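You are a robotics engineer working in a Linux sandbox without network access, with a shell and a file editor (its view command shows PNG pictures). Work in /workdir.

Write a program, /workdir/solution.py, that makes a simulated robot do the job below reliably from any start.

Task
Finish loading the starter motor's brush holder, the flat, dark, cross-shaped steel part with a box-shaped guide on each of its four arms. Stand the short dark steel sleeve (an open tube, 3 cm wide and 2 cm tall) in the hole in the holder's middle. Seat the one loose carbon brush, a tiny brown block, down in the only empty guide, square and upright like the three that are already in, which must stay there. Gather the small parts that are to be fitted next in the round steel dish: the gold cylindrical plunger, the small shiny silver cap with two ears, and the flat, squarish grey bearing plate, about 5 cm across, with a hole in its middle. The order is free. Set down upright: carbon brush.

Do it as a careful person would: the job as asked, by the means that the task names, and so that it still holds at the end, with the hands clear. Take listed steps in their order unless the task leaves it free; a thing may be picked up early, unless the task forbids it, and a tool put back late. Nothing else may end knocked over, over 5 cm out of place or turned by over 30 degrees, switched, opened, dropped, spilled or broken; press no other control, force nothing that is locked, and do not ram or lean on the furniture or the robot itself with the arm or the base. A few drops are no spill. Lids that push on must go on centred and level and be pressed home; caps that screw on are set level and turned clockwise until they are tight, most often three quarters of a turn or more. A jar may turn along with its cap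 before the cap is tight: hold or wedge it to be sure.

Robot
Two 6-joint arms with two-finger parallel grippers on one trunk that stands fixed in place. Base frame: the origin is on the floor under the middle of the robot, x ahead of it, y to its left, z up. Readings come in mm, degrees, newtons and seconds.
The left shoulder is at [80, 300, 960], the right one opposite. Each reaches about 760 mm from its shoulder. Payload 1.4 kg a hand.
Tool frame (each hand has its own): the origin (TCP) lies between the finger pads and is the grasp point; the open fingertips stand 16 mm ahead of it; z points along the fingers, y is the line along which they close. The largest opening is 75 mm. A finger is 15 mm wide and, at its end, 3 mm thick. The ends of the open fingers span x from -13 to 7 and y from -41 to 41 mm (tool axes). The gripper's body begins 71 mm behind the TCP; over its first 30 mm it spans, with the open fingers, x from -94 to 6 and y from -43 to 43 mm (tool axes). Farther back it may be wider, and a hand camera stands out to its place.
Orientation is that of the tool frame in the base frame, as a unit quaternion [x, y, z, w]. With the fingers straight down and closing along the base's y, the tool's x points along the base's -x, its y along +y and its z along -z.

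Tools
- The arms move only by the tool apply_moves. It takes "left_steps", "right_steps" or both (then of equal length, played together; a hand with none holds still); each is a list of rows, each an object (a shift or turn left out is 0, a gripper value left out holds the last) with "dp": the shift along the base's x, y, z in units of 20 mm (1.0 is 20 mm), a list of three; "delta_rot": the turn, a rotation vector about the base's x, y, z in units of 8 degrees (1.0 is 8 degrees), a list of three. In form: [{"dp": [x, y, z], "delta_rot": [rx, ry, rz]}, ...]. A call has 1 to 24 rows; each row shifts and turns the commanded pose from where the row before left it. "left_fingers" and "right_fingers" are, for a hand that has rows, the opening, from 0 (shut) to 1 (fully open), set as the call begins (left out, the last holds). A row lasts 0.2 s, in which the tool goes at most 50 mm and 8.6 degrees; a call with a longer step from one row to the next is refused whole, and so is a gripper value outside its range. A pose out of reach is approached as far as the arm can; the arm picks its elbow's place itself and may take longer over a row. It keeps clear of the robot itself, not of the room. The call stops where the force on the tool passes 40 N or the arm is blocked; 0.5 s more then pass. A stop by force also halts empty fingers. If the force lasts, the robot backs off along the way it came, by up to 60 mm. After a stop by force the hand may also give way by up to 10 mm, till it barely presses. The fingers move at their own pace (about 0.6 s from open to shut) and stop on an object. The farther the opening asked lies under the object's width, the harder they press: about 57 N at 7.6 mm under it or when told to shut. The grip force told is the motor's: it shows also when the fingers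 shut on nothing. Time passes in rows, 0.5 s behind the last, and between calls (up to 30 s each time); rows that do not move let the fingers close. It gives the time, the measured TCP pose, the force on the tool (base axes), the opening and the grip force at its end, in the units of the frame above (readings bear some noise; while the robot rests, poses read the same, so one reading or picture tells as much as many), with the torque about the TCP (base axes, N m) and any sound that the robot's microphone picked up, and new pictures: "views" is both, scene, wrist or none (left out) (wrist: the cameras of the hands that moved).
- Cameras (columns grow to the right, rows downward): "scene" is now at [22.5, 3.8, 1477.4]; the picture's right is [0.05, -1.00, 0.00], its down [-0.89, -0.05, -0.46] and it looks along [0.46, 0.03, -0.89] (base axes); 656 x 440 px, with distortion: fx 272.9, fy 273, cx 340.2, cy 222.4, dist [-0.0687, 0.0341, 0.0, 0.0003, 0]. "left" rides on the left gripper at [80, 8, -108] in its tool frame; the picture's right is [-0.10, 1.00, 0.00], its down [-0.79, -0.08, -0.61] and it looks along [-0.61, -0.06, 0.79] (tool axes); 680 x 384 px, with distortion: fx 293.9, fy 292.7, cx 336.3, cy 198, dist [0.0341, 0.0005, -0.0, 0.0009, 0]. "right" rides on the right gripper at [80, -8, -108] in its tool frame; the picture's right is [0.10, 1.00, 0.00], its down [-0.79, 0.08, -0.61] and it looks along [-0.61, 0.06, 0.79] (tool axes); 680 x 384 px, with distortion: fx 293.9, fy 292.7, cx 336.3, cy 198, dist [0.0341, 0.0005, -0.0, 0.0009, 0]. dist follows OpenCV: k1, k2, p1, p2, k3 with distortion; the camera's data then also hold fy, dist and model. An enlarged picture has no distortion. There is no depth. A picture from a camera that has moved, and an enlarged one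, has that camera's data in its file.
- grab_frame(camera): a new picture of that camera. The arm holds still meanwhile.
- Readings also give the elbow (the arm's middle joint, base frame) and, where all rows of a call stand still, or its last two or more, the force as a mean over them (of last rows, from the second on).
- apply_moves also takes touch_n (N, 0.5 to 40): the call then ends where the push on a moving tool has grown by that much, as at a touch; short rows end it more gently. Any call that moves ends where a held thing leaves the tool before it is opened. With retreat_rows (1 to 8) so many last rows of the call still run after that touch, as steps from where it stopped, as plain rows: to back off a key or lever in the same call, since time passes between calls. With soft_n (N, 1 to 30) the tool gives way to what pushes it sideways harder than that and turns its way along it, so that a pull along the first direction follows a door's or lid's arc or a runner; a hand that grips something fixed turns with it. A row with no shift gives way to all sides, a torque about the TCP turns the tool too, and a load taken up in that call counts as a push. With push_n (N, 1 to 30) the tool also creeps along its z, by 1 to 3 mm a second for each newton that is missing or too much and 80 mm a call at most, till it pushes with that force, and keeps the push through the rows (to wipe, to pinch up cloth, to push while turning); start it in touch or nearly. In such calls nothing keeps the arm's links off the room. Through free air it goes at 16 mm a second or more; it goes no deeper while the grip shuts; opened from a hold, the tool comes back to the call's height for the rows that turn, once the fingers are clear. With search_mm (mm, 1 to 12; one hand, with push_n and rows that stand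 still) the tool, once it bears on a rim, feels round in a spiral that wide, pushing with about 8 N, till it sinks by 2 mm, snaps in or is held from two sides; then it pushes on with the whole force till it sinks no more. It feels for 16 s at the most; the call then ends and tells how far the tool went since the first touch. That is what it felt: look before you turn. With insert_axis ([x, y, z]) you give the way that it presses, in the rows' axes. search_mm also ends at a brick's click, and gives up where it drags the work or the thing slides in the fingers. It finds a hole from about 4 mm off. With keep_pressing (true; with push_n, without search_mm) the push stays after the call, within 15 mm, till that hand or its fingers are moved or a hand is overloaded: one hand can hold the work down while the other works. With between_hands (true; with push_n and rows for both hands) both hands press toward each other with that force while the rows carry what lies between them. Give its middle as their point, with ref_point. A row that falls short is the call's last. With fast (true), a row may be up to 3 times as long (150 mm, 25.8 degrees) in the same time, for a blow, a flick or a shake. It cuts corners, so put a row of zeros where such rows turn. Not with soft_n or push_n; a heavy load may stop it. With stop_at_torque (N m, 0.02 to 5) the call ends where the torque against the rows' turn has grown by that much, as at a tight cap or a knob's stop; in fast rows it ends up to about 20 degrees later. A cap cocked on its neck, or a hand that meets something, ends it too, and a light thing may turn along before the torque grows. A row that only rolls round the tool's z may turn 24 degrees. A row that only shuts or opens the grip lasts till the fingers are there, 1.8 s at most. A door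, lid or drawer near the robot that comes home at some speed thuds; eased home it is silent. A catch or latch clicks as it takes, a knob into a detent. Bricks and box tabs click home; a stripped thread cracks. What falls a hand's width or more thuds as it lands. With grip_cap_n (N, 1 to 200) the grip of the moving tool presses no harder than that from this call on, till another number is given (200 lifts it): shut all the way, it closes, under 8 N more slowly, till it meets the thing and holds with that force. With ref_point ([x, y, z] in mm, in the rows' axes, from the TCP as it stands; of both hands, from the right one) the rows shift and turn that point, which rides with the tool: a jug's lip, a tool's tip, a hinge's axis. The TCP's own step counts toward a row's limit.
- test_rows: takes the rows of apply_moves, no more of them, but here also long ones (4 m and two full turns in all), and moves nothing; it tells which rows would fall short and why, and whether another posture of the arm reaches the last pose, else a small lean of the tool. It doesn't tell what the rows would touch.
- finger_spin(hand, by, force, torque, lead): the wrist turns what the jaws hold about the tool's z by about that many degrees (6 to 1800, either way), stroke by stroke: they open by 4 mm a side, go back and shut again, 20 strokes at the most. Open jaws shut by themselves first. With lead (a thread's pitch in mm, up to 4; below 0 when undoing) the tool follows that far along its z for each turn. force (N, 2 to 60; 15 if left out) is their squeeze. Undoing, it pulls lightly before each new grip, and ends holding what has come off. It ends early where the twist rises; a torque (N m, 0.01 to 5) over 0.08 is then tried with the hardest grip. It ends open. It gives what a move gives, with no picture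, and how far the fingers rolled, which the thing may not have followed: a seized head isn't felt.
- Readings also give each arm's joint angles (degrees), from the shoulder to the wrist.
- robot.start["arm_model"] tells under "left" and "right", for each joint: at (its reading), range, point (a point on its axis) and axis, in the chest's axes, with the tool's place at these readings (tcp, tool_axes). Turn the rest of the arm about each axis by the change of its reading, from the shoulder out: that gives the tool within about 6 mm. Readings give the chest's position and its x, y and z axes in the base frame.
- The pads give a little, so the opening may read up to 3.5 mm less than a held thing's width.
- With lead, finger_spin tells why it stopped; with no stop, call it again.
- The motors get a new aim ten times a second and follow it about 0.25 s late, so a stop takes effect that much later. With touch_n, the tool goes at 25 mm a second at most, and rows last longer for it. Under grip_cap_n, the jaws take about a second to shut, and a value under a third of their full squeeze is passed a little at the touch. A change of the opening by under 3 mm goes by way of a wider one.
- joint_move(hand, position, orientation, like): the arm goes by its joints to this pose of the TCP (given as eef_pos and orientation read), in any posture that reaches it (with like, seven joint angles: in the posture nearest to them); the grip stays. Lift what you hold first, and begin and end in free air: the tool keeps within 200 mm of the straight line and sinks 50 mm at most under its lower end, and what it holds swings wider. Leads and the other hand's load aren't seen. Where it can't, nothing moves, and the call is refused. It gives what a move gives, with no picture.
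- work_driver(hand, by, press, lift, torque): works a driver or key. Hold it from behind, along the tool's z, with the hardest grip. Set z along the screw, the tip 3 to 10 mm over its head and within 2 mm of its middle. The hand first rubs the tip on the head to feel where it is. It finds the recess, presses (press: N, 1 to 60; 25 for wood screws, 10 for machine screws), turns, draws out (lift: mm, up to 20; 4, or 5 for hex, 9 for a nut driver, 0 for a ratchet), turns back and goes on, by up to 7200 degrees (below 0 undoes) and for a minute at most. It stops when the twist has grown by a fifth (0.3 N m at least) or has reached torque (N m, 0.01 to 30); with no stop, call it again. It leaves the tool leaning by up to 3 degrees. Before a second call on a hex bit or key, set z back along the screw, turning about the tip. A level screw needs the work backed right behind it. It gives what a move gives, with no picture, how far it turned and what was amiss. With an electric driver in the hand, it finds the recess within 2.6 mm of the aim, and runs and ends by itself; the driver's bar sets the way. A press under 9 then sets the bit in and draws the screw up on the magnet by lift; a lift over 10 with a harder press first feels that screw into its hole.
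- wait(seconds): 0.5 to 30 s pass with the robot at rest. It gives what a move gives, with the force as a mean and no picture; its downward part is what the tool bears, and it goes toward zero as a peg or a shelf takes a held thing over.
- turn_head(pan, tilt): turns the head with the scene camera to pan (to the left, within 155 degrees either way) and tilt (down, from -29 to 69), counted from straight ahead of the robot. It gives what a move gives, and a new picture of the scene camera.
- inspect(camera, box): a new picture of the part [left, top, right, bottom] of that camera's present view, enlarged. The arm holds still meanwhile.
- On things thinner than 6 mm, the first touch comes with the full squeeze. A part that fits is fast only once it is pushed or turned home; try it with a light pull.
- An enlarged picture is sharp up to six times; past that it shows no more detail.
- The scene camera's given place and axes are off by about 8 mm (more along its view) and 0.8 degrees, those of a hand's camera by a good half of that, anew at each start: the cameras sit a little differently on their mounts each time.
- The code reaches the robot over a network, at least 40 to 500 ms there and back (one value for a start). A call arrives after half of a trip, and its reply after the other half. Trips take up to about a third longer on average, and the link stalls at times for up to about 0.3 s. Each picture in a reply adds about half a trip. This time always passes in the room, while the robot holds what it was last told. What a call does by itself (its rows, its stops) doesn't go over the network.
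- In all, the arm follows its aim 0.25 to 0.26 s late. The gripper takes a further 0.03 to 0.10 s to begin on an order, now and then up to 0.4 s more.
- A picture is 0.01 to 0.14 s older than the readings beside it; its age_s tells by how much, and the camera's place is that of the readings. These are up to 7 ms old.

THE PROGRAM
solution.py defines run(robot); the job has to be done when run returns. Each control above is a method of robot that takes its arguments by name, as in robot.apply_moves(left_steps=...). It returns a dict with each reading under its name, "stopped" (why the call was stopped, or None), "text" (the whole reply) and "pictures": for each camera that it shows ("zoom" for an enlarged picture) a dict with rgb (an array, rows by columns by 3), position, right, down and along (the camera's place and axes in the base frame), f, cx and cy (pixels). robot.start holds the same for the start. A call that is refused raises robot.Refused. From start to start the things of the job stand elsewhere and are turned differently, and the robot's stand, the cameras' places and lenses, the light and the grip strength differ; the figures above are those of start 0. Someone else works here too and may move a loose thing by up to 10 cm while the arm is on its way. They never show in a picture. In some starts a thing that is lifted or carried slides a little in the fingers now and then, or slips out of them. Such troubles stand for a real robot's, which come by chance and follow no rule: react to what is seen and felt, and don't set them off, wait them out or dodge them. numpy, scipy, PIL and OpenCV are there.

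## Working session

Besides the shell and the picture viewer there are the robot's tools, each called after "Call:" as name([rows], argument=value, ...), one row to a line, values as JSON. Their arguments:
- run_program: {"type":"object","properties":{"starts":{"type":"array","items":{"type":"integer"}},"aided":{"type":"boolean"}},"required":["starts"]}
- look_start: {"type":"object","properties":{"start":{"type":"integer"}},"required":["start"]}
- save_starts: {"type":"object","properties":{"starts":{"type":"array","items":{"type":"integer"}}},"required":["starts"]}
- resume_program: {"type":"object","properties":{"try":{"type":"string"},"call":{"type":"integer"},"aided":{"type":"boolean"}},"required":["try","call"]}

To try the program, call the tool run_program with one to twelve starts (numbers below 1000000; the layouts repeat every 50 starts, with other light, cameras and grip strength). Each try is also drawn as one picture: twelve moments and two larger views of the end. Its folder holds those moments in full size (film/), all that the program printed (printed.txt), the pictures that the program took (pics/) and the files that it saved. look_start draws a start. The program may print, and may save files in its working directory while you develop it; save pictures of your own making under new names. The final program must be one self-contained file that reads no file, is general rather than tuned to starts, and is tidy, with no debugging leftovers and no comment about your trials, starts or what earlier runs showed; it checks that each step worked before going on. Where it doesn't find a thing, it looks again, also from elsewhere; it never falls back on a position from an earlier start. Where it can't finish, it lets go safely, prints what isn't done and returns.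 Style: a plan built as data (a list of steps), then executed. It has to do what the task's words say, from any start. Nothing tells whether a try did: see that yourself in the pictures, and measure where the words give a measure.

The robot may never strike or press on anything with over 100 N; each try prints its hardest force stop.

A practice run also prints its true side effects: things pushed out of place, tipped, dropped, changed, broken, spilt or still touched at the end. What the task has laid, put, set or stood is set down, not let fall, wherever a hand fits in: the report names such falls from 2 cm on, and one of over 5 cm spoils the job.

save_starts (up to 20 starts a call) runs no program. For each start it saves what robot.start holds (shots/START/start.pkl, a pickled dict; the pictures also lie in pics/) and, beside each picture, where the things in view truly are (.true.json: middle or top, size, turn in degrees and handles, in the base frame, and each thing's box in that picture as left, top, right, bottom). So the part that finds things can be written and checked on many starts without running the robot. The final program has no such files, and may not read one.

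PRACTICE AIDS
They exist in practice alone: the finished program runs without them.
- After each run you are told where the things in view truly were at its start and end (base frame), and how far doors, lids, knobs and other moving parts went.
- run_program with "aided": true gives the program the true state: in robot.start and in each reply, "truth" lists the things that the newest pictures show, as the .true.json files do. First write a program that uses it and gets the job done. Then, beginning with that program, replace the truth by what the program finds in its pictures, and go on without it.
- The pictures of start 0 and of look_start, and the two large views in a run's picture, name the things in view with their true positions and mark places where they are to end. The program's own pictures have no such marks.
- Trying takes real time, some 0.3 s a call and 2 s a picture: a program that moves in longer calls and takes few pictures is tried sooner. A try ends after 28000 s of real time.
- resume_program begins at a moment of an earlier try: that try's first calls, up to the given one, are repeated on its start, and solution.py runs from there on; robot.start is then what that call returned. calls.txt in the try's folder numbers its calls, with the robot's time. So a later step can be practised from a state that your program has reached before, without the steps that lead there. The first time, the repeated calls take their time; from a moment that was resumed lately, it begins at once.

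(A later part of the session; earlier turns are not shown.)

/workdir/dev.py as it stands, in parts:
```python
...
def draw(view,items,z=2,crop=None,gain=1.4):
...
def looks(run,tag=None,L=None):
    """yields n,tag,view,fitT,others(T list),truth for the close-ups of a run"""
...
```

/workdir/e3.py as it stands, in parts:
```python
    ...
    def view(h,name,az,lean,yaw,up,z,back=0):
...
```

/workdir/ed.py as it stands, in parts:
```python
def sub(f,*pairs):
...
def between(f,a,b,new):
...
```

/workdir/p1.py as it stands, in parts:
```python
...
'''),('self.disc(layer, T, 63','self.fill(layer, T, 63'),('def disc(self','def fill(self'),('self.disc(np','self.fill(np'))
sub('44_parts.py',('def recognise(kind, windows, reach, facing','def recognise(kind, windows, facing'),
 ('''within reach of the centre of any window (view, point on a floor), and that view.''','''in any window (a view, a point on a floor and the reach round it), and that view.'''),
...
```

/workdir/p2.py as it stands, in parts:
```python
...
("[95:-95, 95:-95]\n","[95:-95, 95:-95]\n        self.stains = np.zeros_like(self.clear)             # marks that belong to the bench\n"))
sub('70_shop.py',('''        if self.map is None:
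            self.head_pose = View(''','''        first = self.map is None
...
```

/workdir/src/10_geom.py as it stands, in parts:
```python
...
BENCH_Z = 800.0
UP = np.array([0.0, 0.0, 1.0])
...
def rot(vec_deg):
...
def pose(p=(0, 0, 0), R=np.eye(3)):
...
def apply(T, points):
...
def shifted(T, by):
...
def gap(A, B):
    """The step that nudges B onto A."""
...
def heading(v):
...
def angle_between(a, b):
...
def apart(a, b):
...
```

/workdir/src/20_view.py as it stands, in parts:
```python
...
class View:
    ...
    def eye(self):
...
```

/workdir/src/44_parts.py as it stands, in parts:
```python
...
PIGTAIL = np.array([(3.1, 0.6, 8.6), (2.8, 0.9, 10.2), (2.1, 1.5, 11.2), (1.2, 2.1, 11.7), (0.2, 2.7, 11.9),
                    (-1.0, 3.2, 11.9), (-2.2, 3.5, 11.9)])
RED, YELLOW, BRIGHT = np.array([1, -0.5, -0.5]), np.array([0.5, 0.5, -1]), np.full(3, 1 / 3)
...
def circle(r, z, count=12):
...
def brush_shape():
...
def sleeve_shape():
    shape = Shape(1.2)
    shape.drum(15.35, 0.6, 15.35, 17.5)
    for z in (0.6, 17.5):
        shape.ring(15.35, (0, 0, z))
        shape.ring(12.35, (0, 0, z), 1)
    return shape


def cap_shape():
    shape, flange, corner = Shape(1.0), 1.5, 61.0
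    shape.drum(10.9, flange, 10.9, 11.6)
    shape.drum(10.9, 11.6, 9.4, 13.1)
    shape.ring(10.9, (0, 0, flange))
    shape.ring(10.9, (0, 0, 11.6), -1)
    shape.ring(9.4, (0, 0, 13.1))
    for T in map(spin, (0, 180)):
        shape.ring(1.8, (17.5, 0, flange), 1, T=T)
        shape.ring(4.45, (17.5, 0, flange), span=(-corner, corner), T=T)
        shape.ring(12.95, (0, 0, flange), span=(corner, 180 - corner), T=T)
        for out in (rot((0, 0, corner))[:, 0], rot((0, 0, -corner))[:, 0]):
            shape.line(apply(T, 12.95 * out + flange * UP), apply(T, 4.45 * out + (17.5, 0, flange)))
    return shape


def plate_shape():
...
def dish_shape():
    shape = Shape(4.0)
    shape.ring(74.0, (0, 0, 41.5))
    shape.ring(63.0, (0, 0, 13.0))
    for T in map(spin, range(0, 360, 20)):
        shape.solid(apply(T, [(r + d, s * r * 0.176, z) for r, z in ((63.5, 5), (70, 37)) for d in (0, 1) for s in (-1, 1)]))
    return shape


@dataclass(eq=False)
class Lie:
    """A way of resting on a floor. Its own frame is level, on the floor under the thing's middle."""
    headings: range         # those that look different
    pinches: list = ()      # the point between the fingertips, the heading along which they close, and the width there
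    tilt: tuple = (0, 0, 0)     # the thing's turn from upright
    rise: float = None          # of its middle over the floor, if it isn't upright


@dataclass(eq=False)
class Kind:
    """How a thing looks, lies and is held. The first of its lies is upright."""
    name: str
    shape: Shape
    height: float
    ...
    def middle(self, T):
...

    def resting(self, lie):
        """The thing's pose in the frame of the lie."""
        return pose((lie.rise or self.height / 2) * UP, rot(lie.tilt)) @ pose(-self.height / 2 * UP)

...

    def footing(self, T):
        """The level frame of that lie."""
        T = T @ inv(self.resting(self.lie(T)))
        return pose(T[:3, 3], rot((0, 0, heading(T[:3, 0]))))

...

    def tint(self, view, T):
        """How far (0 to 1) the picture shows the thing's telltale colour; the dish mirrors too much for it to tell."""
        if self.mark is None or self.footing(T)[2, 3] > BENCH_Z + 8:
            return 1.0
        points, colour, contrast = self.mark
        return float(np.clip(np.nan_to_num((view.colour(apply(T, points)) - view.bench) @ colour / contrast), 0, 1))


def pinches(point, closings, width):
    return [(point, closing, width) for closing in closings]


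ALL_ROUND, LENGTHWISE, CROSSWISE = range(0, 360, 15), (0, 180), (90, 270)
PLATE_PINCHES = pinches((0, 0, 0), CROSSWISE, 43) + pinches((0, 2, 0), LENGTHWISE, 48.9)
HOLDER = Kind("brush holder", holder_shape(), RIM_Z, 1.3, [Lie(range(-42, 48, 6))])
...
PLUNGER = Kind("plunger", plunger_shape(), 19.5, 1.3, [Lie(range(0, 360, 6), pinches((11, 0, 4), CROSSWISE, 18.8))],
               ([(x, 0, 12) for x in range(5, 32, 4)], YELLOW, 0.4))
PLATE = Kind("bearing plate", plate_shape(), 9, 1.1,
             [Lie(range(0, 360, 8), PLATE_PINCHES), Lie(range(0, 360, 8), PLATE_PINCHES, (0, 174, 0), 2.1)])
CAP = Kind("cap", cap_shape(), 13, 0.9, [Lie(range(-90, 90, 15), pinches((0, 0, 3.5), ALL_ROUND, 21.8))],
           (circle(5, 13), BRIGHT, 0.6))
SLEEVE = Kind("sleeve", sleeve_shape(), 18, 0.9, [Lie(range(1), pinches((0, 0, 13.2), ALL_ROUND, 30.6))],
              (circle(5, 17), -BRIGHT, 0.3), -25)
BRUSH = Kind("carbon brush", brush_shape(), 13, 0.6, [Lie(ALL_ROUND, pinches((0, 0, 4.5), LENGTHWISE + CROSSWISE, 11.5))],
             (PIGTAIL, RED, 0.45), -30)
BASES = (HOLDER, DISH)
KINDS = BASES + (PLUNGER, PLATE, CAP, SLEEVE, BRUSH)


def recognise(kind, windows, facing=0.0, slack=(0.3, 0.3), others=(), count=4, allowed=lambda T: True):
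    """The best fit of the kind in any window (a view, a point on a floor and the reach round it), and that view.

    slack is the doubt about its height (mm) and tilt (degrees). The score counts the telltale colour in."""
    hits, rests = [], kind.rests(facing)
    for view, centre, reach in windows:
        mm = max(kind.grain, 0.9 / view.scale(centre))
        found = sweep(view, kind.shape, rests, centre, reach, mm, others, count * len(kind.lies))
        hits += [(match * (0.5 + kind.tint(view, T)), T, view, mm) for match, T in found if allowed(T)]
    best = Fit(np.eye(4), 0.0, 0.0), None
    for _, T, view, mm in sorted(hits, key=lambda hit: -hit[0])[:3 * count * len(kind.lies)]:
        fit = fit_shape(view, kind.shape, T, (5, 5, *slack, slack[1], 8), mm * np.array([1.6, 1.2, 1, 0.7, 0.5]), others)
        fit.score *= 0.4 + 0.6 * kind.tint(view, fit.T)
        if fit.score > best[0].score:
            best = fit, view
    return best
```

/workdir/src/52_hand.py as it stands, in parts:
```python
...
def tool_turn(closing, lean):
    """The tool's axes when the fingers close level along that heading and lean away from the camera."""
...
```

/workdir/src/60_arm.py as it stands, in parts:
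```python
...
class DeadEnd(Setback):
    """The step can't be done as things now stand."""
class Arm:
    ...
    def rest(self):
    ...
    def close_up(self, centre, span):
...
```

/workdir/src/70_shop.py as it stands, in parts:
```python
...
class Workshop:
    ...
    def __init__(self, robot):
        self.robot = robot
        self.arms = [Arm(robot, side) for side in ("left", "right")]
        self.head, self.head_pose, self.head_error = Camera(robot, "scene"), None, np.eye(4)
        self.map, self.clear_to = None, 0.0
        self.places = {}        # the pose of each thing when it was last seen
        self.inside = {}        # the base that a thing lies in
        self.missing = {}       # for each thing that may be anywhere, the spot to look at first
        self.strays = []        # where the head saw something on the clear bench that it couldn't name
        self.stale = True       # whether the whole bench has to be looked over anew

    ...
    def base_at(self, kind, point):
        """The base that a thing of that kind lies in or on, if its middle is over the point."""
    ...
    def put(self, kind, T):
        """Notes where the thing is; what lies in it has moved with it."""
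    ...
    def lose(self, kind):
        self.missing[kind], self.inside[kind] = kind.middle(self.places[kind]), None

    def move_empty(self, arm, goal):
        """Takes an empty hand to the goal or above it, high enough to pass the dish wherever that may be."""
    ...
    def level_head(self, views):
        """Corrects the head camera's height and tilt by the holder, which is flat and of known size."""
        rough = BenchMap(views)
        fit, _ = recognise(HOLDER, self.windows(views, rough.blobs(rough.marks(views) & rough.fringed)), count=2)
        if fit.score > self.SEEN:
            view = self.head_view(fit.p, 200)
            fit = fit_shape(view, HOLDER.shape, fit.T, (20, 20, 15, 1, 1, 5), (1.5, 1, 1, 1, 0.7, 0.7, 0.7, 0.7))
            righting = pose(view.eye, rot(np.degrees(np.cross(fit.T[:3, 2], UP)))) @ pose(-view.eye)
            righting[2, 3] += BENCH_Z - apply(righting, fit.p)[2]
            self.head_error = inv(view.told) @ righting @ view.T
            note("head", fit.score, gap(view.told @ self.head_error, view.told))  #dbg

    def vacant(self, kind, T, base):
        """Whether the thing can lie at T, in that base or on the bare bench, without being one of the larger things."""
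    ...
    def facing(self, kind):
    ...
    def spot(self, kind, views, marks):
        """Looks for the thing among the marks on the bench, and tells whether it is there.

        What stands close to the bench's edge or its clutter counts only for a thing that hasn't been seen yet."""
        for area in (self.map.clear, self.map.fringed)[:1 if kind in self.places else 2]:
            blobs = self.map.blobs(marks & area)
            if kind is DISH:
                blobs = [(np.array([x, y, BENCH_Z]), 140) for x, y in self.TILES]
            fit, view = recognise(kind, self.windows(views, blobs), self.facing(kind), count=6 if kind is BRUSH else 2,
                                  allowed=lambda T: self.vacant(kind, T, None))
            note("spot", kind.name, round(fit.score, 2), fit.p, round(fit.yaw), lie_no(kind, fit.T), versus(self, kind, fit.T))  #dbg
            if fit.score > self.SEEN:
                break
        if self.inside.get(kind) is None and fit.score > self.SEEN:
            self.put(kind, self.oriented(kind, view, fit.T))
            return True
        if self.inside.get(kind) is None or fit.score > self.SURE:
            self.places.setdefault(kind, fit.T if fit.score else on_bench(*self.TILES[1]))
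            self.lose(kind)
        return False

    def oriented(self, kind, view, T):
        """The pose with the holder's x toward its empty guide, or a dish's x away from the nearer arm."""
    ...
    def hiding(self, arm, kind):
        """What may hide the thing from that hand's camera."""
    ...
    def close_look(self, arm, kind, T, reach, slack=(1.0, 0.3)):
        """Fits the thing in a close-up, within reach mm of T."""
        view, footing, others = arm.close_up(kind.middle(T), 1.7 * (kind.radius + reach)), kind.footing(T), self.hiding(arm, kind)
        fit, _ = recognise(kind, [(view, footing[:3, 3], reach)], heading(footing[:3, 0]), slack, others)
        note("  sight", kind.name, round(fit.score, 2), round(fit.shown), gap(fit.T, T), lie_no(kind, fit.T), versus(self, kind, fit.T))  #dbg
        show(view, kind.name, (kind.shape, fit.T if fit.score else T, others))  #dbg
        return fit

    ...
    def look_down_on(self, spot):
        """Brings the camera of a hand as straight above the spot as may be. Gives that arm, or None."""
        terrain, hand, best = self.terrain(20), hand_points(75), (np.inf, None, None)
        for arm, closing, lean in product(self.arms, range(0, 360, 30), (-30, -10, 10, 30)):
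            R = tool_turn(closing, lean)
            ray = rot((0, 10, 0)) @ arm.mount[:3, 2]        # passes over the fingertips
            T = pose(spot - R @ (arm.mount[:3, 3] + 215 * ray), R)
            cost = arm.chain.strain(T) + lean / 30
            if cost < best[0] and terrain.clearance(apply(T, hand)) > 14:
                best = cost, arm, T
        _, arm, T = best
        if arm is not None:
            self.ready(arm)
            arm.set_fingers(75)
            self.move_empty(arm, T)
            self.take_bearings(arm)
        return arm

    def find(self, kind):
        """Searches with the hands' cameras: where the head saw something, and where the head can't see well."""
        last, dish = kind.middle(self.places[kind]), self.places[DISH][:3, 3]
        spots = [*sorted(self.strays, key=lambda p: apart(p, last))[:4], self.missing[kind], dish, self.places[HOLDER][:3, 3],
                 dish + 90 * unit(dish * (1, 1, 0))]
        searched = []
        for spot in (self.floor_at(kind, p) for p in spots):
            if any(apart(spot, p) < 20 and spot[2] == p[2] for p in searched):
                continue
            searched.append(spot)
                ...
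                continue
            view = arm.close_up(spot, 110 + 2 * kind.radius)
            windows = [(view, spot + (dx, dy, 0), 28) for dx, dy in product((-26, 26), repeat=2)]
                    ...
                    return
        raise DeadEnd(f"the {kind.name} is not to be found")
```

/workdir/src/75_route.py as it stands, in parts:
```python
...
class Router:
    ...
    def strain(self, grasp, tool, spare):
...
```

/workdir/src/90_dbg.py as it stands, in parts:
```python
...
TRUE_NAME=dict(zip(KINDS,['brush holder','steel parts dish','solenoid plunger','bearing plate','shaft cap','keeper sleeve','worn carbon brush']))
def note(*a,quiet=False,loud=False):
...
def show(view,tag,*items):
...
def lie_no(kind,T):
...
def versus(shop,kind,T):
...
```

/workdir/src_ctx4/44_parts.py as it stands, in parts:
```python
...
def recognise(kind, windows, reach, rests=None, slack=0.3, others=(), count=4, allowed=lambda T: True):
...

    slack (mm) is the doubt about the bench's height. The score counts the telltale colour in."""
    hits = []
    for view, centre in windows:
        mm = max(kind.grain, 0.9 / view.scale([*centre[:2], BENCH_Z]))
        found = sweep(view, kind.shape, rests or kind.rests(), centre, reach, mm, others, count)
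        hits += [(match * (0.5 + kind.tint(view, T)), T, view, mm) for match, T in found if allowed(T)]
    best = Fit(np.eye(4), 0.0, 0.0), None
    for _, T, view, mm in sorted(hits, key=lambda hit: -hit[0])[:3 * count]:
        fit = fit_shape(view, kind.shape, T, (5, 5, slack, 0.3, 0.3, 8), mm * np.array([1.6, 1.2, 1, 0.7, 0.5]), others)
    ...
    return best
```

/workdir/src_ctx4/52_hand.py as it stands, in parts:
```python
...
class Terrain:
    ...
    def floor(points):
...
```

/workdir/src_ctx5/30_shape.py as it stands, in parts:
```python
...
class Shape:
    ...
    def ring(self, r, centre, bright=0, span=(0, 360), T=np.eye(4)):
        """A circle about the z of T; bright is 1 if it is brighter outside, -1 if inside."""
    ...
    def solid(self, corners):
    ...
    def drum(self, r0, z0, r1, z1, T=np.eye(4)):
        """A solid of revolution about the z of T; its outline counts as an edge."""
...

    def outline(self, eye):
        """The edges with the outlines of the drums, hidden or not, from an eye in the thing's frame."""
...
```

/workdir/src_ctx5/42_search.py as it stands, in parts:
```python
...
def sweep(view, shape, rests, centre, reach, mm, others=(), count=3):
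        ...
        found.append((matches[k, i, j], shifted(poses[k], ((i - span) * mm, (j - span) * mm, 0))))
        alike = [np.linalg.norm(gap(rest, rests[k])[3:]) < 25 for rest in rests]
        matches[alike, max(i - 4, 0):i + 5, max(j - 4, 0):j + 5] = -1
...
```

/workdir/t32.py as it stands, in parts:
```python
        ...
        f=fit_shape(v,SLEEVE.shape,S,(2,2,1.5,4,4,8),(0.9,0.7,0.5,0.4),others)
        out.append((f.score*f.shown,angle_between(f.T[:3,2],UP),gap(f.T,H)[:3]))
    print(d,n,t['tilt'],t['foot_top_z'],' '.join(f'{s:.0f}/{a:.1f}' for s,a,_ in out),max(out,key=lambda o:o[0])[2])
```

Call:
run_program(starts=[50,51,52,53,54,57], aided=true)

```text
start 50: the program ran to its end; ended at 341 s after 154 calls; force stops 0; side effects: carbon brush tipped; picture: runs/019_start50/film.png
truly, at the start (base frame, mm): keeper sleeve middle [357.0, -18.0, 809.0], turned -175.0 degrees; bore of the brush holder top [470.0, -100.0, 800.0], turned -90.0 degrees; worn carbon brush middle [328.0, -305.0, 807.0], turned -34.0 degrees; right brush guide top [470.0, -126.0, 803.0], turned -90.0 degrees; solenoid plunger middle [488.0, 50.0, 809.0], turned 4.0 degrees; dish top [486.0, 165.0, 814.0], turned 175.0 degrees; shaft cap middle [565.0, -88.0, 807.0], turned 87.0 degrees; bearing plate middle [345.0, 327.0, 804.0], turned -167.0 degrees; steel parts dish middle [486.0, 165.0, 821.0], turned 175.0 degrees; carbon brush middle [445.0, -100.0, 810.0], turned -90.0 degrees; brush holder middle [470.0, -100.0, 806.0], turned -90.0 degrees; carbon brush middle [496.0, -100.0, 810.0], turned -90.0 degrees; carbon brush middle [470.0, -74.0, 810.0], turned -90.0 degrees; scrap of emery cloth middle [662.0, -165.0, 806.0], its own corners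 [[646.0, -122.0, 805.0], [642.0, -207.0, 807.0], [679.0, -208.0, 806.0], [682.0, -124.0, 807.0]], 94% lying open; starter armature middle [741.0, -60.0, 834.0], turned -131.0 degrees; green screwdriver middle [755.0, -306.0, 814.0], turned -156.0 degrees
truly, at the end (base frame, mm): keeper sleeve middle [404.0, -50.0, 809.0], turned -180.0 degrees; bore of the brush holder top [470.0, -100.0, 800.0], turned -90.0 degrees; worn carbon brush middle [436.0, -156.0, 806.0], turned -51.0 degrees; right brush guide top [470.0, -126.0, 803.0], turned -90.0 degrees; solenoid plunger middle [495.0, 196.0, 824.0], turned 2.0 degrees; dish top [486.0, 165.0, 814.0], turned 175.0 degrees; shaft cap middle [487.0, 134.0, 821.0], turned 71.0 degrees; bearing plate middle [458.0, 169.0, 818.0], turned -152.0 degrees; steel parts dish middle [486.0, 165.0, 821.0], turned 175.0 degrees
truly, parts that move: tester switch turns from -18 (shut) to 18 (open) degrees: -17.9 at the start, -17.9 to -17.9 on the way, -17.9 at the end; centre plate turns from 0 (shut) to 360 (open) degrees: 0 at the start, 0 to 0 on the way, 0 at the end; spring coil slides from 0 (shut) to 5 (open) mm: 0 at the start, 0 to 0 on the way, 0 at the end
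 42 bearing plate from z 855.0 moved 5 z 833.0 tilt 28 dish
 74 cap from z 859.0 moved 33 z 821.0 tilt 180 dish
 97 plunger from z 865.0 moved 4 z 824.0 tilt 30 dish
121 carbon brush from z 833.0 moved 6 z 806.0 tilt 90
144 sleeve from z 836.0 moved 12 z 809.0 tilt 0
154 calls 154 pics 62 wall 227 cpu 44

start 51: the program ran to its end; ended at 385 s after 160 calls; force stops 0; side effects: none; picture: runs/019_start51/film.png
truly, at the start (base frame, mm): keeper sleeve middle [484.0, 79.0, 809.0], turned -4.0 degrees; bore of the brush holder top [570.0, -50.0, 800.0], turned -90.0 degrees; worn carbon brush middle [597.0, -196.0, 807.0], turned 34.0 degrees; right brush guide top [570.0, -76.0, 803.0], turned -90.0 degrees; solenoid plunger middle [450.0, 196.0, 809.0], turned 42.0 degrees; dish top [620.0, 150.0, 814.0], turned -90.0 degrees; shaft cap middle [674.0, -101.0, 807.0], turned 25.0 degrees; bearing plate middle [532.0, 326.0, 804.0], turned 79.0 degrees; steel parts dish middle [620.0, 150.0, 821.0], turned -90.0 degrees; carbon brush middle [545.0, -50.0, 810.0], turned -90.0 degrees; brush holder middle [570.0, -50.0, 806.0], turned -90.0 degrees; carbon brush middle [596.0, -50.0, 810.0], turned -90.0 degrees; carbon brush middle [570.0, -24.0, 810.0], turned -90.0 degrees; scrap of emery cloth middle [762.0, -115.0, 806.0], its own corners [[746.0, -72.0, 805.0], [742.0, -157.0, 807.0], [779.0, -158.0, 806.0], [782.0, -74.0, 807.0]], 94% lying open
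truly, at the end (base frame, mm): keeper sleeve middle [489.0, 55.0, 809.0], turned -1.0 degrees; bore of the brush holder top [570.0, -50.0, 800.0], turned -90.0 degrees; worn carbon brush middle [525.0, -165.0, 807.0], turned 90.0 degrees; right brush guide top [570.0, -76.0, 803.0], turned -90.0 degrees; solenoid plunger middle [450.0, 195.0, 810.0], turned 42.0 degrees; dish top [620.0, 150.0, 814.0], turned -90.0 degrees; shaft cap middle [537.0, 2.0, 807.0], turned -87.0 degrees; bearing plate middle [593.0, 152.0, 818.0], turned 25.0 degrees; steel parts dish middle [620.0, 150.0, 821.0], turned -90.0 degrees
truly, parts that move: tester switch turns from -18 (shut) to 18 (open) degrees: -17.9 at the start, -17.9 to -17.9 on the way, -17.9 at the end; centre plate turns from 0 (shut) to 360 (open) degrees: 0 at the start, 0 to 0 on the way, 0 at the end; spring coil slides from 0 (shut) to 5 (open) mm: 0 at the start, 0 to 0 on the way, 0 at the end
 42 bearing plate from z 860.0 moved 5 z 818.0 tilt 0 dish
 75 cap from z 834.0 moved 42 z 807.0 tilt 180
 99 plunger from z 860.0 moved 0 z 810.0 tilt 0
123 carbon brush from z 825.0 moved 2 z 807.0 tilt 0
150 sleeve from z 835.0 moved 10 z 809.0 tilt 0
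160 calls 160 pics 62 wall 244 cpu 50

start 52: the program ran to its end; ended at 380 s after 160 calls; force stops 0; side effects: none; picture: runs/019_start52/film.png
truly, at the start (base frame, mm): keeper sleeve middle [399.0, 19.0, 809.0], turned 72.0 degrees; bore of the brush holder top [520.0, -50.0, 800.0], turned -90.0 degrees; worn carbon brush middle [389.0, -127.0, 807.0], turned 125.0 degrees; right brush guide top [520.0, -76.0, 803.0], turned -90.0 degrees; solenoid plunger middle [398.0, 290.0, 809.0], turned -149.0 degrees; dish top [570.0, 150.0, 814.0], turned -90.0 degrees; shaft cap middle [559.0, 27.0, 807.0], turned -137.0 degrees; bearing plate middle [452.0, 400.0, 804.0], turned 44.0 degrees; steel parts dish middle [570.0, 150.0, 821.0], turned -90.0 degrees; carbon brush middle [495.0, -50.0, 810.0], turned -90.0 degrees; brush holder middle [520.0, -50.0, 806.0], turned -90.0 degrees; carbon brush middle [546.0, -50.0, 810.0], turned -90.0 degrees; carbon brush middle [520.0, -24.0, 810.0], turned -90.0 degrees; scrap of emery cloth middle [712.0, -115.0, 806.0], its own corners [[696.0, -72.0, 805.0], [692.0, -157.0, 807.0], [729.0, -158.0, 806.0], [732.0, -74.0, 807.0]], 94% lying open
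truly, at the end (base frame, mm): keeper sleeve middle [420.0, 6.0, 809.0], turned 70.0 degrees; bore of the brush holder top [520.0, -50.0, 800.0], turned -90.0 degrees; worn carbon brush middle [435.0, -109.0, 807.0], turned 113.0 degrees; right brush guide top [520.0, -76.0, 803.0], turned -90.0 degrees; solenoid plunger middle [485.0, 237.0, 810.0], turned -162.0 degrees; dish top [570.0, 150.0, 814.0], turned -90.0 degrees; shaft cap middle [559.0, 27.0, 807.0], turned -137.0 degrees; bearing plate middle [495.0, 275.0, 804.0], turned 24.0 degrees; steel parts dish middle [570.0, 150.0, 821.0], turned -90.0 degrees
truly, parts that move: tester switch turns from -18 (shut) to 18 (open) degrees: -17.9 at the start, -17.9 to -17.9 on the way, -17.9 at the end; centre plate turns from 0 (shut) to 360 (open) degrees: 0 at the start, 0 to 0 on the way, 0 at the end
 45 bearing plate from z 856.0 moved 3 z 804.0 tilt 0
 69 cap from z 855.0 moved 1 z 807.0 tilt 0
 91 plunger from z 862.0 moved 1 z 810.0 tilt 0
124 carbon brush from z 833.0 moved 3 z 807.0 tilt 0
150 sleeve from z 836.0 moved 3 z 809.0 tilt 0
160 calls 160 pics 62 wall 220 cpu 42

start 53: the program ran to its end; ended at 325 s after 155 calls; force stops 0; side effects: none; picture: runs/019_start53/film.png
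truly, at the start (base frame, mm): keeper sleeve middle [433.0, -94.0, 809.0], turned 46.0 degrees; bore of the brush holder top [520.0, -150.0, 800.0], turned -90.0 degrees; worn carbon brush middle [457.0, -279.0, 807.0], turned 31.0 degrees; right brush guide top [520.0, -176.0, 803.0], turned -90.0 degrees; solenoid plunger middle [374.0, 137.0, 809.0], turned 106.0 degrees; dish top [570.0, 50.0, 814.0], turned -90.0 degrees; shaft cap middle [636.0, -119.0, 807.0], turned 14.0 degrees; bearing plate middle [499.0, 214.0, 804.0], turned 50.0 degrees; steel parts dish middle [570.0, 50.0, 821.0], turned -90.0 degrees
truly, at the end (base frame, mm): keeper sleeve middle [433.0, -88.0, 809.0], turned 46.0 degrees; bore of the brush holder top [520.0, -150.0, 800.0], turned -90.0 degrees; worn carbon brush middle [471.0, -259.0, 807.0], turned 7.0 degrees; right brush guide top [520.0, -176.0, 803.0], turned -90.0 degrees; solenoid plunger middle [566.0, 39.0, 824.0], turned 176.0 degrees; dish top [570.0, 50.0, 814.0], turned -90.0 degrees; shaft cap middle [588.0, 14.0, 821.0], turned 23.0 degrees; bearing plate middle [505.0, 207.0, 804.0], turned 49.0 degrees; steel parts dish middle [570.0, 50.0, 821.0], turned -90.0 degrees; carbon brush middle [495.0, -150.0, 810.0], turned -90.0 degrees
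truly, parts that move: tester switch turns from -18 (shut) to 18 (open) degrees: -17.9 at the start, -17.9 to -17.9 on the way, -17.9 at the end; centre plate turns from 0 (shut) to 360 (open) degrees: 0 at the start, 0 to 0 on the way, 0 at the end; spring coil slides from 0 (shut) to 5 (open) mm: 0 at the start, 0 to 0 on the way, 0 at the end; shift fork turns from 0 (shut) to 22 (open) degrees: -0 at the start, -0 to -0 on the way, -0 at the end; drive pinion slides from 0 (shut) to 15 (open) mm: -0 at the start, -0 to -0 on the way, -0 at the end
 41 bearing plate from z 857.0 moved 1 z 804.0 tilt 0
 75 cap from z 864.0 moved 1 z 821.0 tilt 0 dish
 96 plunger from z 861.0 moved 50 z 824.0 tilt 153 dish
122 carbon brush from z 833.0 moved 1 z 807.0 tilt 0
145 sleeve from z 836.0 moved 5 z 809.0 tilt 0
155 calls 155 pics 62 wall 215 cpu 45

start 54: the program ran to its end; ended at 330 s after 143 calls; force stops 0; side effects: none; picture: runs/019_start54/film.png
truly, at the start (base frame, mm): keeper sleeve middle [444.0, -138.0, 809.0], turned -22.0 degrees; bore of the brush holder top [520.0, -100.0, 800.0], turned -90.0 degrees; right brush guide top [520.0, -126.0, 803.0], turned -90.0 degrees; solenoid plunger middle [384.0, 17.0, 809.0], turned -125.0 degrees; dish top [570.0, 100.0, 814.0], turned -90.0 degrees; shaft cap middle [518.0, -26.0, 807.0], turned -156.0 degrees; bearing plate middle [446.0, 196.0, 804.0], turned -157.0 degrees; steel parts dish middle [570.0, 100.0, 821.0], turned -90.0 degrees; carbon brush middle [495.0, -100.0, 810.0], turned -90.0 degrees; brush holder middle [520.0, -100.0, 806.0], turned -90.0 degrees; carbon brush middle [520.0, -75.0, 810.0], turned -90.0 degrees; carbon brush middle [546.0, -100.0, 810.0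], turned -90.0 degrees
truly, at the end (base frame, mm): keeper sleeve middle [443.0, -140.0, 809.0], turned -22.0 degrees; bore of the brush holder top [520.0, -100.0, 800.0], turned -90.0 degrees; worn carbon brush middle [455.0, -298.0, 807.0], turned -70.0 degrees; right brush guide top [520.0, -126.0, 803.0], turned -90.0 degrees; solenoid plunger middle [384.0, 16.0, 810.0], turned -125.0 degrees; dish top [570.0, 100.0, 814.0], turned -90.0 degrees; shaft cap middle [520.0, -26.0, 807.0], turned -156.0 degrees; bearing plate middle [538.0, 112.0, 818.0], turned 158.0 degrees; steel parts dish middle [570.0, 100.0, 821.0], turned -90.0 degrees
truly, parts that move: tester switch turns from -18 (shut) to 18 (open) degrees: -17.9 at the start, -17.9 to -17.9 on the way, -17.9 at the end; centre plate turns from 0 (shut) to 360 (open) degrees: 0 at the start, 0 to 0 on the way, 0 at the end; spring coil slides from 0 (shut) to 5 (open) mm: 0 at the start, 0 to 0 on the way, 0 at the end
 41 bearing plate from z 857.0 moved 15 z 818.0 tilt 0 dish
 76 cap from z 864.0 moved 0 z 807.0 tilt 0
102 plunger from z 862.0 moved 1 z 810.0 tilt 0
109 SETBACK carbon brush the carbon brush is not where it should be
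134 sleeve from z 833.0 moved 2 z 809.0 tilt 0
143 calls 143 pics 57 wall 214 cpu 47

start 57: the program ran to its end; ended at 372 s after 163 calls; force stops 0; side effects: none; picture: runs/019_start57/film.png
truly, at the start (base frame, mm): keeper sleeve middle [408.0, 6.0, 809.0], turned -147.0 degrees; bore of the brush holder top [520.0, -100.0, 800.0], turned -90.0 degrees; worn carbon brush middle [464.0, -185.0, 807.0], turned 163.0 degrees; right brush guide top [520.0, -126.0, 803.0], turned -90.0 degrees; solenoid plunger middle [444.0, 142.0, 809.0], turned 81.0 degrees; dish top [570.0, 100.0, 814.0], turned -90.0 degrees; shaft cap middle [608.0, -92.0, 807.0], turned 77.0 degrees; bearing plate middle [447.0, 255.0, 804.0], turned 32.0 degrees; steel parts dish middle [570.0, 100.0, 821.0], turned -90.0 degrees; carbon brush middle [495.0, -100.0, 810.0], turned -90.0 degrees; carbon brush middle [520.0, -75.0, 810.0], turned -90.0 degrees; brush holder middle [520.0, -100.0, 806.0], turned -90.0 degrees; carbon brush middle [546.0, -100.0, 810.0], turned -90.0 degrees
truly, at the end (base frame, mm): keeper sleeve middle [410.0, 8.0, 809.0], turned -147.0 degrees; bore of the brush holder top [520.0, -100.0, 800.0], turned -90.0 degrees; worn carbon brush middle [496.0, -153.0, 807.0], turned -142.0 degrees; right brush guide top [520.0, -126.0, 803.0], turned -90.0 degrees; solenoid plunger middle [456.0, 145.0, 810.0], turned 87.0 degrees; dish top [570.0, 100.0, 814.0], turned -90.0 degrees; shaft cap middle [590.0, 60.0, 821.0], turned 71.0 degrees; bearing plate middle [449.0, 253.0, 804.0], turned 32.0 degrees; steel parts dish middle [570.0, 100.0, 821.0], turned -90.0 degrees
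truly, parts that move: tester switch turns from -18 (shut) to 18 (open) degrees: -17.9 at the start, -17.9 to -17.9 on the way, -17.9 at the end; centre plate turns from 0 (shut) to 360 (open) degrees: 0 at the start, 0 to 0 on the way, 0 at the end; spring coil slides from 0 (shut) to 5 (open) mm: 0 at the start, 0 to 0 on the way, 0 at the end; shift fork turns from 0 (shut) to 22 (open) degrees: -0 at the start, -0 to -0 on the way, -0 at the end; drive pinion slides from 0 (shut) to 15 (open) mm: -0 at the start, -0 to -0 on the way, -0 at the end
 43 bearing plate from z 835.0 moved 1 z 804.0 tilt 0
 77 cap from z 863.0 moved 1 z 821.0 tilt 0 dish
100 plunger from z 868.0 moved 4 z 810.0 tilt 1
127 carbon brush from z 833.0 moved 1 z 807.0 tilt 0
153 sleeve from z 835.0 moved 1 z 809.0 tilt 0
163 calls 163 pics 62 wall 227 cpu 44
```

```bash
cd /workdir
python mont.py v/a.jpg 4 0.42 runs/019_start50/*drop* runs/019_start51/*drop_cap* runs/019_start53/*drop_{pl,cap}* runs/019_start51/*drop_bear* runs/019_start57/*drop_cap* runs/019_start52/*drop_pl* runs/019_start54/o10[5-9]*
```

```text
(no output)
```

View /workdir/v/a.jpg

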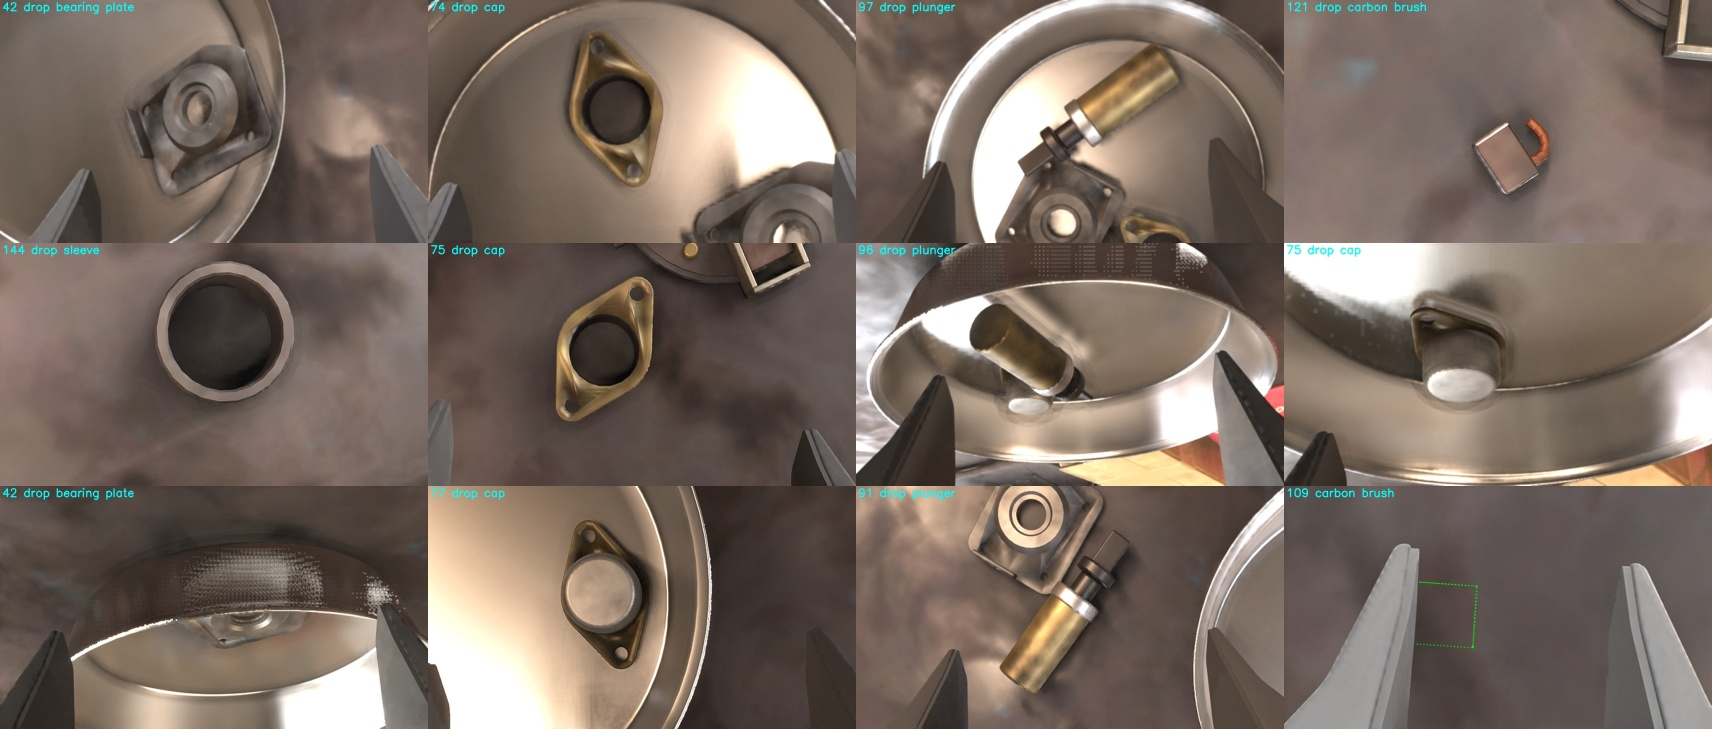

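```bash
cd /workdir; cat > p3.py <<'E'
from ed import *
sub('30_shape.py',('''    def outline(self''','''    def wall(self, inner, outer):
        """A round wall between two lines (radius, height), open in its middle."""
        for a in range(0, 360, 20):
            self.solid([rot((0, 0, a + b)) @ (r, 0, z) for r, z in inner + outer for b in (-11, 0, 11)])

    def outline(self'''))
sub('44_parts.py',('''    shape.drum(15.35, 0.6, 15.35, 17.5)
''','''    shape.wall(((12.6, 0.6), (12.6, 17.5)), ((15.3, 0.6), (15.3, 17.5)))
    shape.limbs.append((15.35, 0.6, 15.35, 17.5, np.eye(4)))
'''),('''    for T in map(spin, range(0, 360, 20)):
        shape.solid(apply(T, [(r + d, s * r * 0.176, z) for r, z in ((63.5, 5), (70, 37)) for d in (0, 1) for s in (-1, 1)]))
''','''    shape.wall(((64, 5), (70.5, 37)), ((65, 5), (71.5, 37)))
'''),('''    shape.ring(9.4, (0, 0, 13.1))
''','''    shape.ring(9.4, (0, 0, 13.1))
    shape.ring(9.7, (0, 0, 0), 1)
'''),('''4.45 * out + (17.5, 0, flange)))
''','''4.45 * out + (17.5, 0, flange)))
    shape.solid([(0.93 * x, 0.93 * y, z) for x, y, _ in shape.points for z in (0.05, flange - 0.05)])
'''))
between('44_parts.py','@dataclass(eq=False)\nclass Lie','@dataclass(eq=False)\nclass Kind','''@dataclass(eq=False)
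class Lie:
    """A way of resting on a floor. Its own frame is level, on the floor under the thing's middle."""
    headings: range         # those that look different
    pinches: list = ()      # the point between the fingertips, the heading along which they close, and the width there
    tip: float = 0.0        # the thing's turn from upright, about the frame's y
    roll: float = 0.0       # and before that about its own axis

    @property
    def turn(self):
        return rot((0, self.tip, 0)) @ rot((0, 0, self.roll))


''')
between('44_parts.py','    def resting(','    def footing(','''    def grounded(self, R):
        """The thing's pose when turned so and touching a floor at the origin, under its middle."""
        T = pose(R=R) @ pose(-self.height / 2 * UP)
        return shifted(T, (self.height / 2 if R[2, 2] > 0.9999 else -apply(T, self.shape.points)[:, 2].min()) * UP)

    def resting(self, lie):
        """The thing's pose in the frame of the lie."""
        return self.grounded(lie.turn)

    def rests(self, lies, facing=0.0, cant=0.0):
        """The thing's poses in those lies, at all headings; with a cant, leaning by so much to any side."""
        cants = [rot(cant * circle(1, 0, 6)[k]) for k in range(6 if cant else 1)]
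        return [self.grounded(R @ rot((0, 0, facing + a)) @ lie.turn) for lie in lies for a in lie.headings for R in cants]

    def lie(self, T):
        """The lie that is nearest to the pose."""
        return min(self.lies, key=lambda lie: angle_between(lie.turn[2], T[2, :3]))

''')
between('44_parts.py','    def tint(','def pinches(','''    def tint(self, view, T):
        """How far (0 to 1) the picture shows the thing's telltale colour; the dish mirrors too much for it to tell."""
        if self.mark is None or self.footing(T)[2, 3] > BENCH_Z + 8 or (T[2, 2] < 0.5 and self is not BRUSH):
            return 1.0
        points, colour, contrast = self.mark
        return float(np.clip(np.nan_to_num((view.colour(apply(T, points)) - view.bench) @ colour / contrast), 0, 1))


''')
between('44_parts.py','PLATE = Kind','BASES =','''PLATE = Kind("bearing plate", plate_shape(), 9, 1.1,
             [Lie(range(0, 360, 8), PLATE_PINCHES), Lie(range(0, 360, 8), PLATE_PINCHES, 175)])
CAP = Kind("cap", cap_shape(), 13, 0.9,
           [Lie(HALF_ROUND, pinches((0, 0, 3.5), ALL_ROUND, 21.8)), Lie(HALF_ROUND, pinches((0, 0, 5), CROSSWISE, 25.9), 180),
            *(Lie(ALL_ROUND, pinches((0, 0, 9), LENGTHWISE, 13.5), 101, roll) for roll in (-61, 61))],
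           (circle(5, 13), BRIGHT, 0.6))
SLEEVE = Kind("sleeve", sleeve_shape(), 18, 0.9,
              [Lie(range(1), pinches((0, 0, 13.2), ALL_ROUND, 30.6)), Lie(HALF_ROUND, pinches((2, 0, 9), CROSSWISE, 30.6), 90)],
              (circle(5, 17), -BRIGHT, 0.3), -25)
BRUSH = Kind("carbon brush", brush_shape(), 13, 0.6,
             [Lie(ALL_ROUND, pinches((0, 0, 4.5), LENGTHWISE + CROSSWISE, 11.5)),
              *(Lie(ALL_ROUND, pinches((-1.5, 0, 2), CROSSWISE, 11.5), 90, roll) for roll in (0, 90, 180, 270))],
             (PIGTAIL, RED, 0.45), -30)
''')
sub('44_parts.py',('ALL_ROUND, LENGTHWISE, CROSSWISE = range(0, 360, 15), (0','ALL_ROUND, HALF_ROUND, LENGTHWISE, CROSSWISE = range(0, 360, 15), range(-90, 90, 15), (0'),
('windows, facing=0.0, slack','windows, rests, slack'),('hits, rests = [], kind.rests(facing)','hits = []'),('others, count * len(kind.lies))','others, count)'),('[:3 * count * len(kind.lies)]','[:3 * count]'),
('slack is the doubt about its height','rests are the poses to try; slack is the doubt about its height'))
sub('42_search.py',("alike = [np.linalg.norm(gap(rest, rests[k])[3:]) < 25 for rest in rests]","alike = [np.trace(rest[:3, :3].T @ rests[k][:3, :3]) > 2.8 for rest in rests]"))
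sub('70_shop.py',('rough.fringed)), count=2)','rough.fringed)),\n                           HOLDER.rests(HOLDER.lies), count=2)'),
('self.windows(views, blobs), self.facing(kind), count=6 if kind is BRUSH else 2,\n                                  allowed','self.windows(views, blobs), kind.rests(kind.lies[:1], self.facing(kind)),\n                                  count=6 if kind is BRUSH else 2, allowed'),
('        self.strays = []  ','        self.upset = set()      # the things that may have fallen over\n        self.strays = []  '),
('kind.middle(self.places[kind]), None\n','kind.middle(self.places[kind]), None\n        self.upset.add(kind)\n'),
('''        fit, _ = recognise(kind, [(view, footing[:3, 3], reach)], heading(footing[:3, 0]), slack, others)
''','''        lies = kind.lies if kind in self.upset else kind.lies[:1]
        rests = [shifted(T, -footing[:3, 3]), *kind.rests(lies, heading(footing[:3, 0]))]
        fit, _ = recognise(kind, [(view, footing[:3, 3], reach)], rests, slack, others, 4 * len(lies))
'''),
('''        for arm, closing, lean in product(self.arms, range(0, 360, 30), (-30, -10, 10, 30)):
            R = tool_turn(closing, lean)
            ray = rot((0, 10, 0)) @ arm.mount[:3, 2]        # passes over the fingertips
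            T = pose(spot - R @ (arm.mount[:3, 3] + 215 * ray), R)
            cost = arm.chain.strain(T) + lean / 30
''','''        for arm, closing, lean, distance in product(self.arms, range(0, 360, 30), (-20, -5, 5, 15, 25, 35), (215, 320)):
            R = tool_turn(closing, lean)
            ray = rot((0, 16, 0)) @ arm.mount[:3, 2]        # passes over the fingertips
            T = pose(spot - R @ (arm.mount[:3, 3] + distance * ray), R)
            cost = arm.chain.strain(T) + lean / 12 + distance / 200
'''))
between('70_shop.py','            view = arm.close_up(spot, 110',"        raise DeadEnd(",'''            view, base = arm.close_up(spot, 110 + 2 * kind.radius), self.base_at(kind, spot)
            windows = [(view, spot + (dx, dy, 0), 28) for dx, dy in product((-26, 26), repeat=2)]
            for cant in (0, 24)[:1 if kind in BASES else 2]:
                slack = (2 + cant / 12, 1 + cant / 3)
                fit, _ = recognise(kind, windows, kind.rests(kind.lies, self.facing(kind), cant), slack, self.hiding(arm, kind),
                                   3 * len(kind.lies), lambda T: self.vacant(kind, T, base))
                note(" search", kind.name, spot, cant, round(fit.score, 2), fit.p, lie_no(kind, fit.T), versus(self, kind, fit.T))  #dbg
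                show(view, f"search {cant} " + kind.name, (kind.shape, fit.T))  #dbg
                if fit.score > 0.8 * self.SEEN:
                    fit = self.close_look(arm, kind, fit.T, 6, slack)
                    if fit.score > self.SURE:
                        self.put(kind, self.oriented(kind, view, fit.T))
                        return
''')
E
python p3.py; cat > t33.py <<'E'
exec(open('dev.py').read())
import sys
ims=[]
for d in sys.argv[1:]:
  for n,tg,v,T,oth,tr in looks(d):
    if not tg.startswith('drop'):continue
    kind=[k for k in KINDS if k.name==tg[5:]][0];t=tr[TRUE_NAME[kind]];D=tr['steel parts dish'];ind=apart(D['centre'],t['centre'])<60
    if not ind and t['tilt']<5 and kind is not PLUNGER: continue
    c=np.r_[t['centre'][:2],800+13*ind];o=[]
    for cant in (0,24):
        t0=time.time();f,_=recognise(kind,[(v,c,20)],kind.rests(kind.lies,0,cant),(2+cant/12,1+cant/3),(),3*len(kind.lies))
        o.append(f"{f.score:.2f} {lie_no(kind,f.T)} tilt {angle_between(f.T[:3,2],UP):.0f} {time.time()-t0:.1f}s")
        if cant==0 or f.score>best.score+.05:best=f
    print(d,kind.name,ind,t['tilt'],*o,sep=' | ');ims.append(cv2.resize(draw(v,[(kind.shape,best.T)],1.5),None,fx=.42,fy=.42,interpolation=cv2.INTER_AREA))
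ims+=[0*ims[0]]*4;cv2.imwrite('v/a.jpg',np.vstack([np.hstack(ims[i:i+4]) for i in range(0,len(ims)-4,4)]))
E
python t33.py 019_start5{0,1,2,3,4,7}; sed -i 's/out.append((f.score\*f.shown,/out.append((f.score*100,/' t32.py; python t32.py 017_start27
```

```text
019_start50 | bearing plate | True | 28 | 0.36 LIE1 tilt 175 0.5s | 0.33  tilt 26 2.2s
019_start50 | cap | True | 180 | 0.64 LIE1 tilt 180 0.6s | 0.42 LIE1 tilt 160 2.0s
019_start50 | plunger | True | 30 | 0.45  tilt 0 0.4s | 0.24  tilt 24 1.7s
019_start50 | carbon brush | False | 90 | 0.34  tilt 0 0.5s | 0.18 LIE1 tilt 68 2.3s
019_start51 | bearing plate | True | 0 | 0.27 LIE1 tilt 175 0.6s | 0.31 LIE1 tilt 151 3.5s
019_start51 | cap | False | 180 | 0.83 LIE1 tilt 180 0.6s | 0.39 LIE1 tilt 155 2.0s
019_start51 | plunger | False | 0 | 0.49  tilt 0 0.4s | 0.21  tilt 25 1.6s
019_start52 | plunger | False | 0 | 0.42  tilt 0 0.4s | 0.26  tilt 23 1.7s
019_start53 | cap | True | 0 | 0.47  tilt 0 0.9s | 0.33  tilt 28 3.8s
019_start53 | plunger | True | 153 | 0.52  tilt 0 0.4s | 0.34  tilt 25 3.0s
019_start54 | bearing plate | True | 0 | 0.57  tilt 0 0.5s | 0.28  tilt 23 2.3s
019_start54 | plunger | False | 0 | 0.45  tilt 0 0.4s | 0.17  tilt 23 1.7s
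019_start57 | cap | True | 0 | 0.66  tilt 1 0.5s | 0.37  tilt 22 1.9s
019_start57 | plunger | False | 1 | 0.58  tilt 0 0.4s | 0.28  tilt 22 1.7s
017_start27 227 6 [799.0, 822.0] 68/0.8 81/5.6 69/5.8 66/6.5 67/7.3 67/6.3 61/5.9 60/5.1 80/5.3 [ 0.85  1.55  2.44]
```

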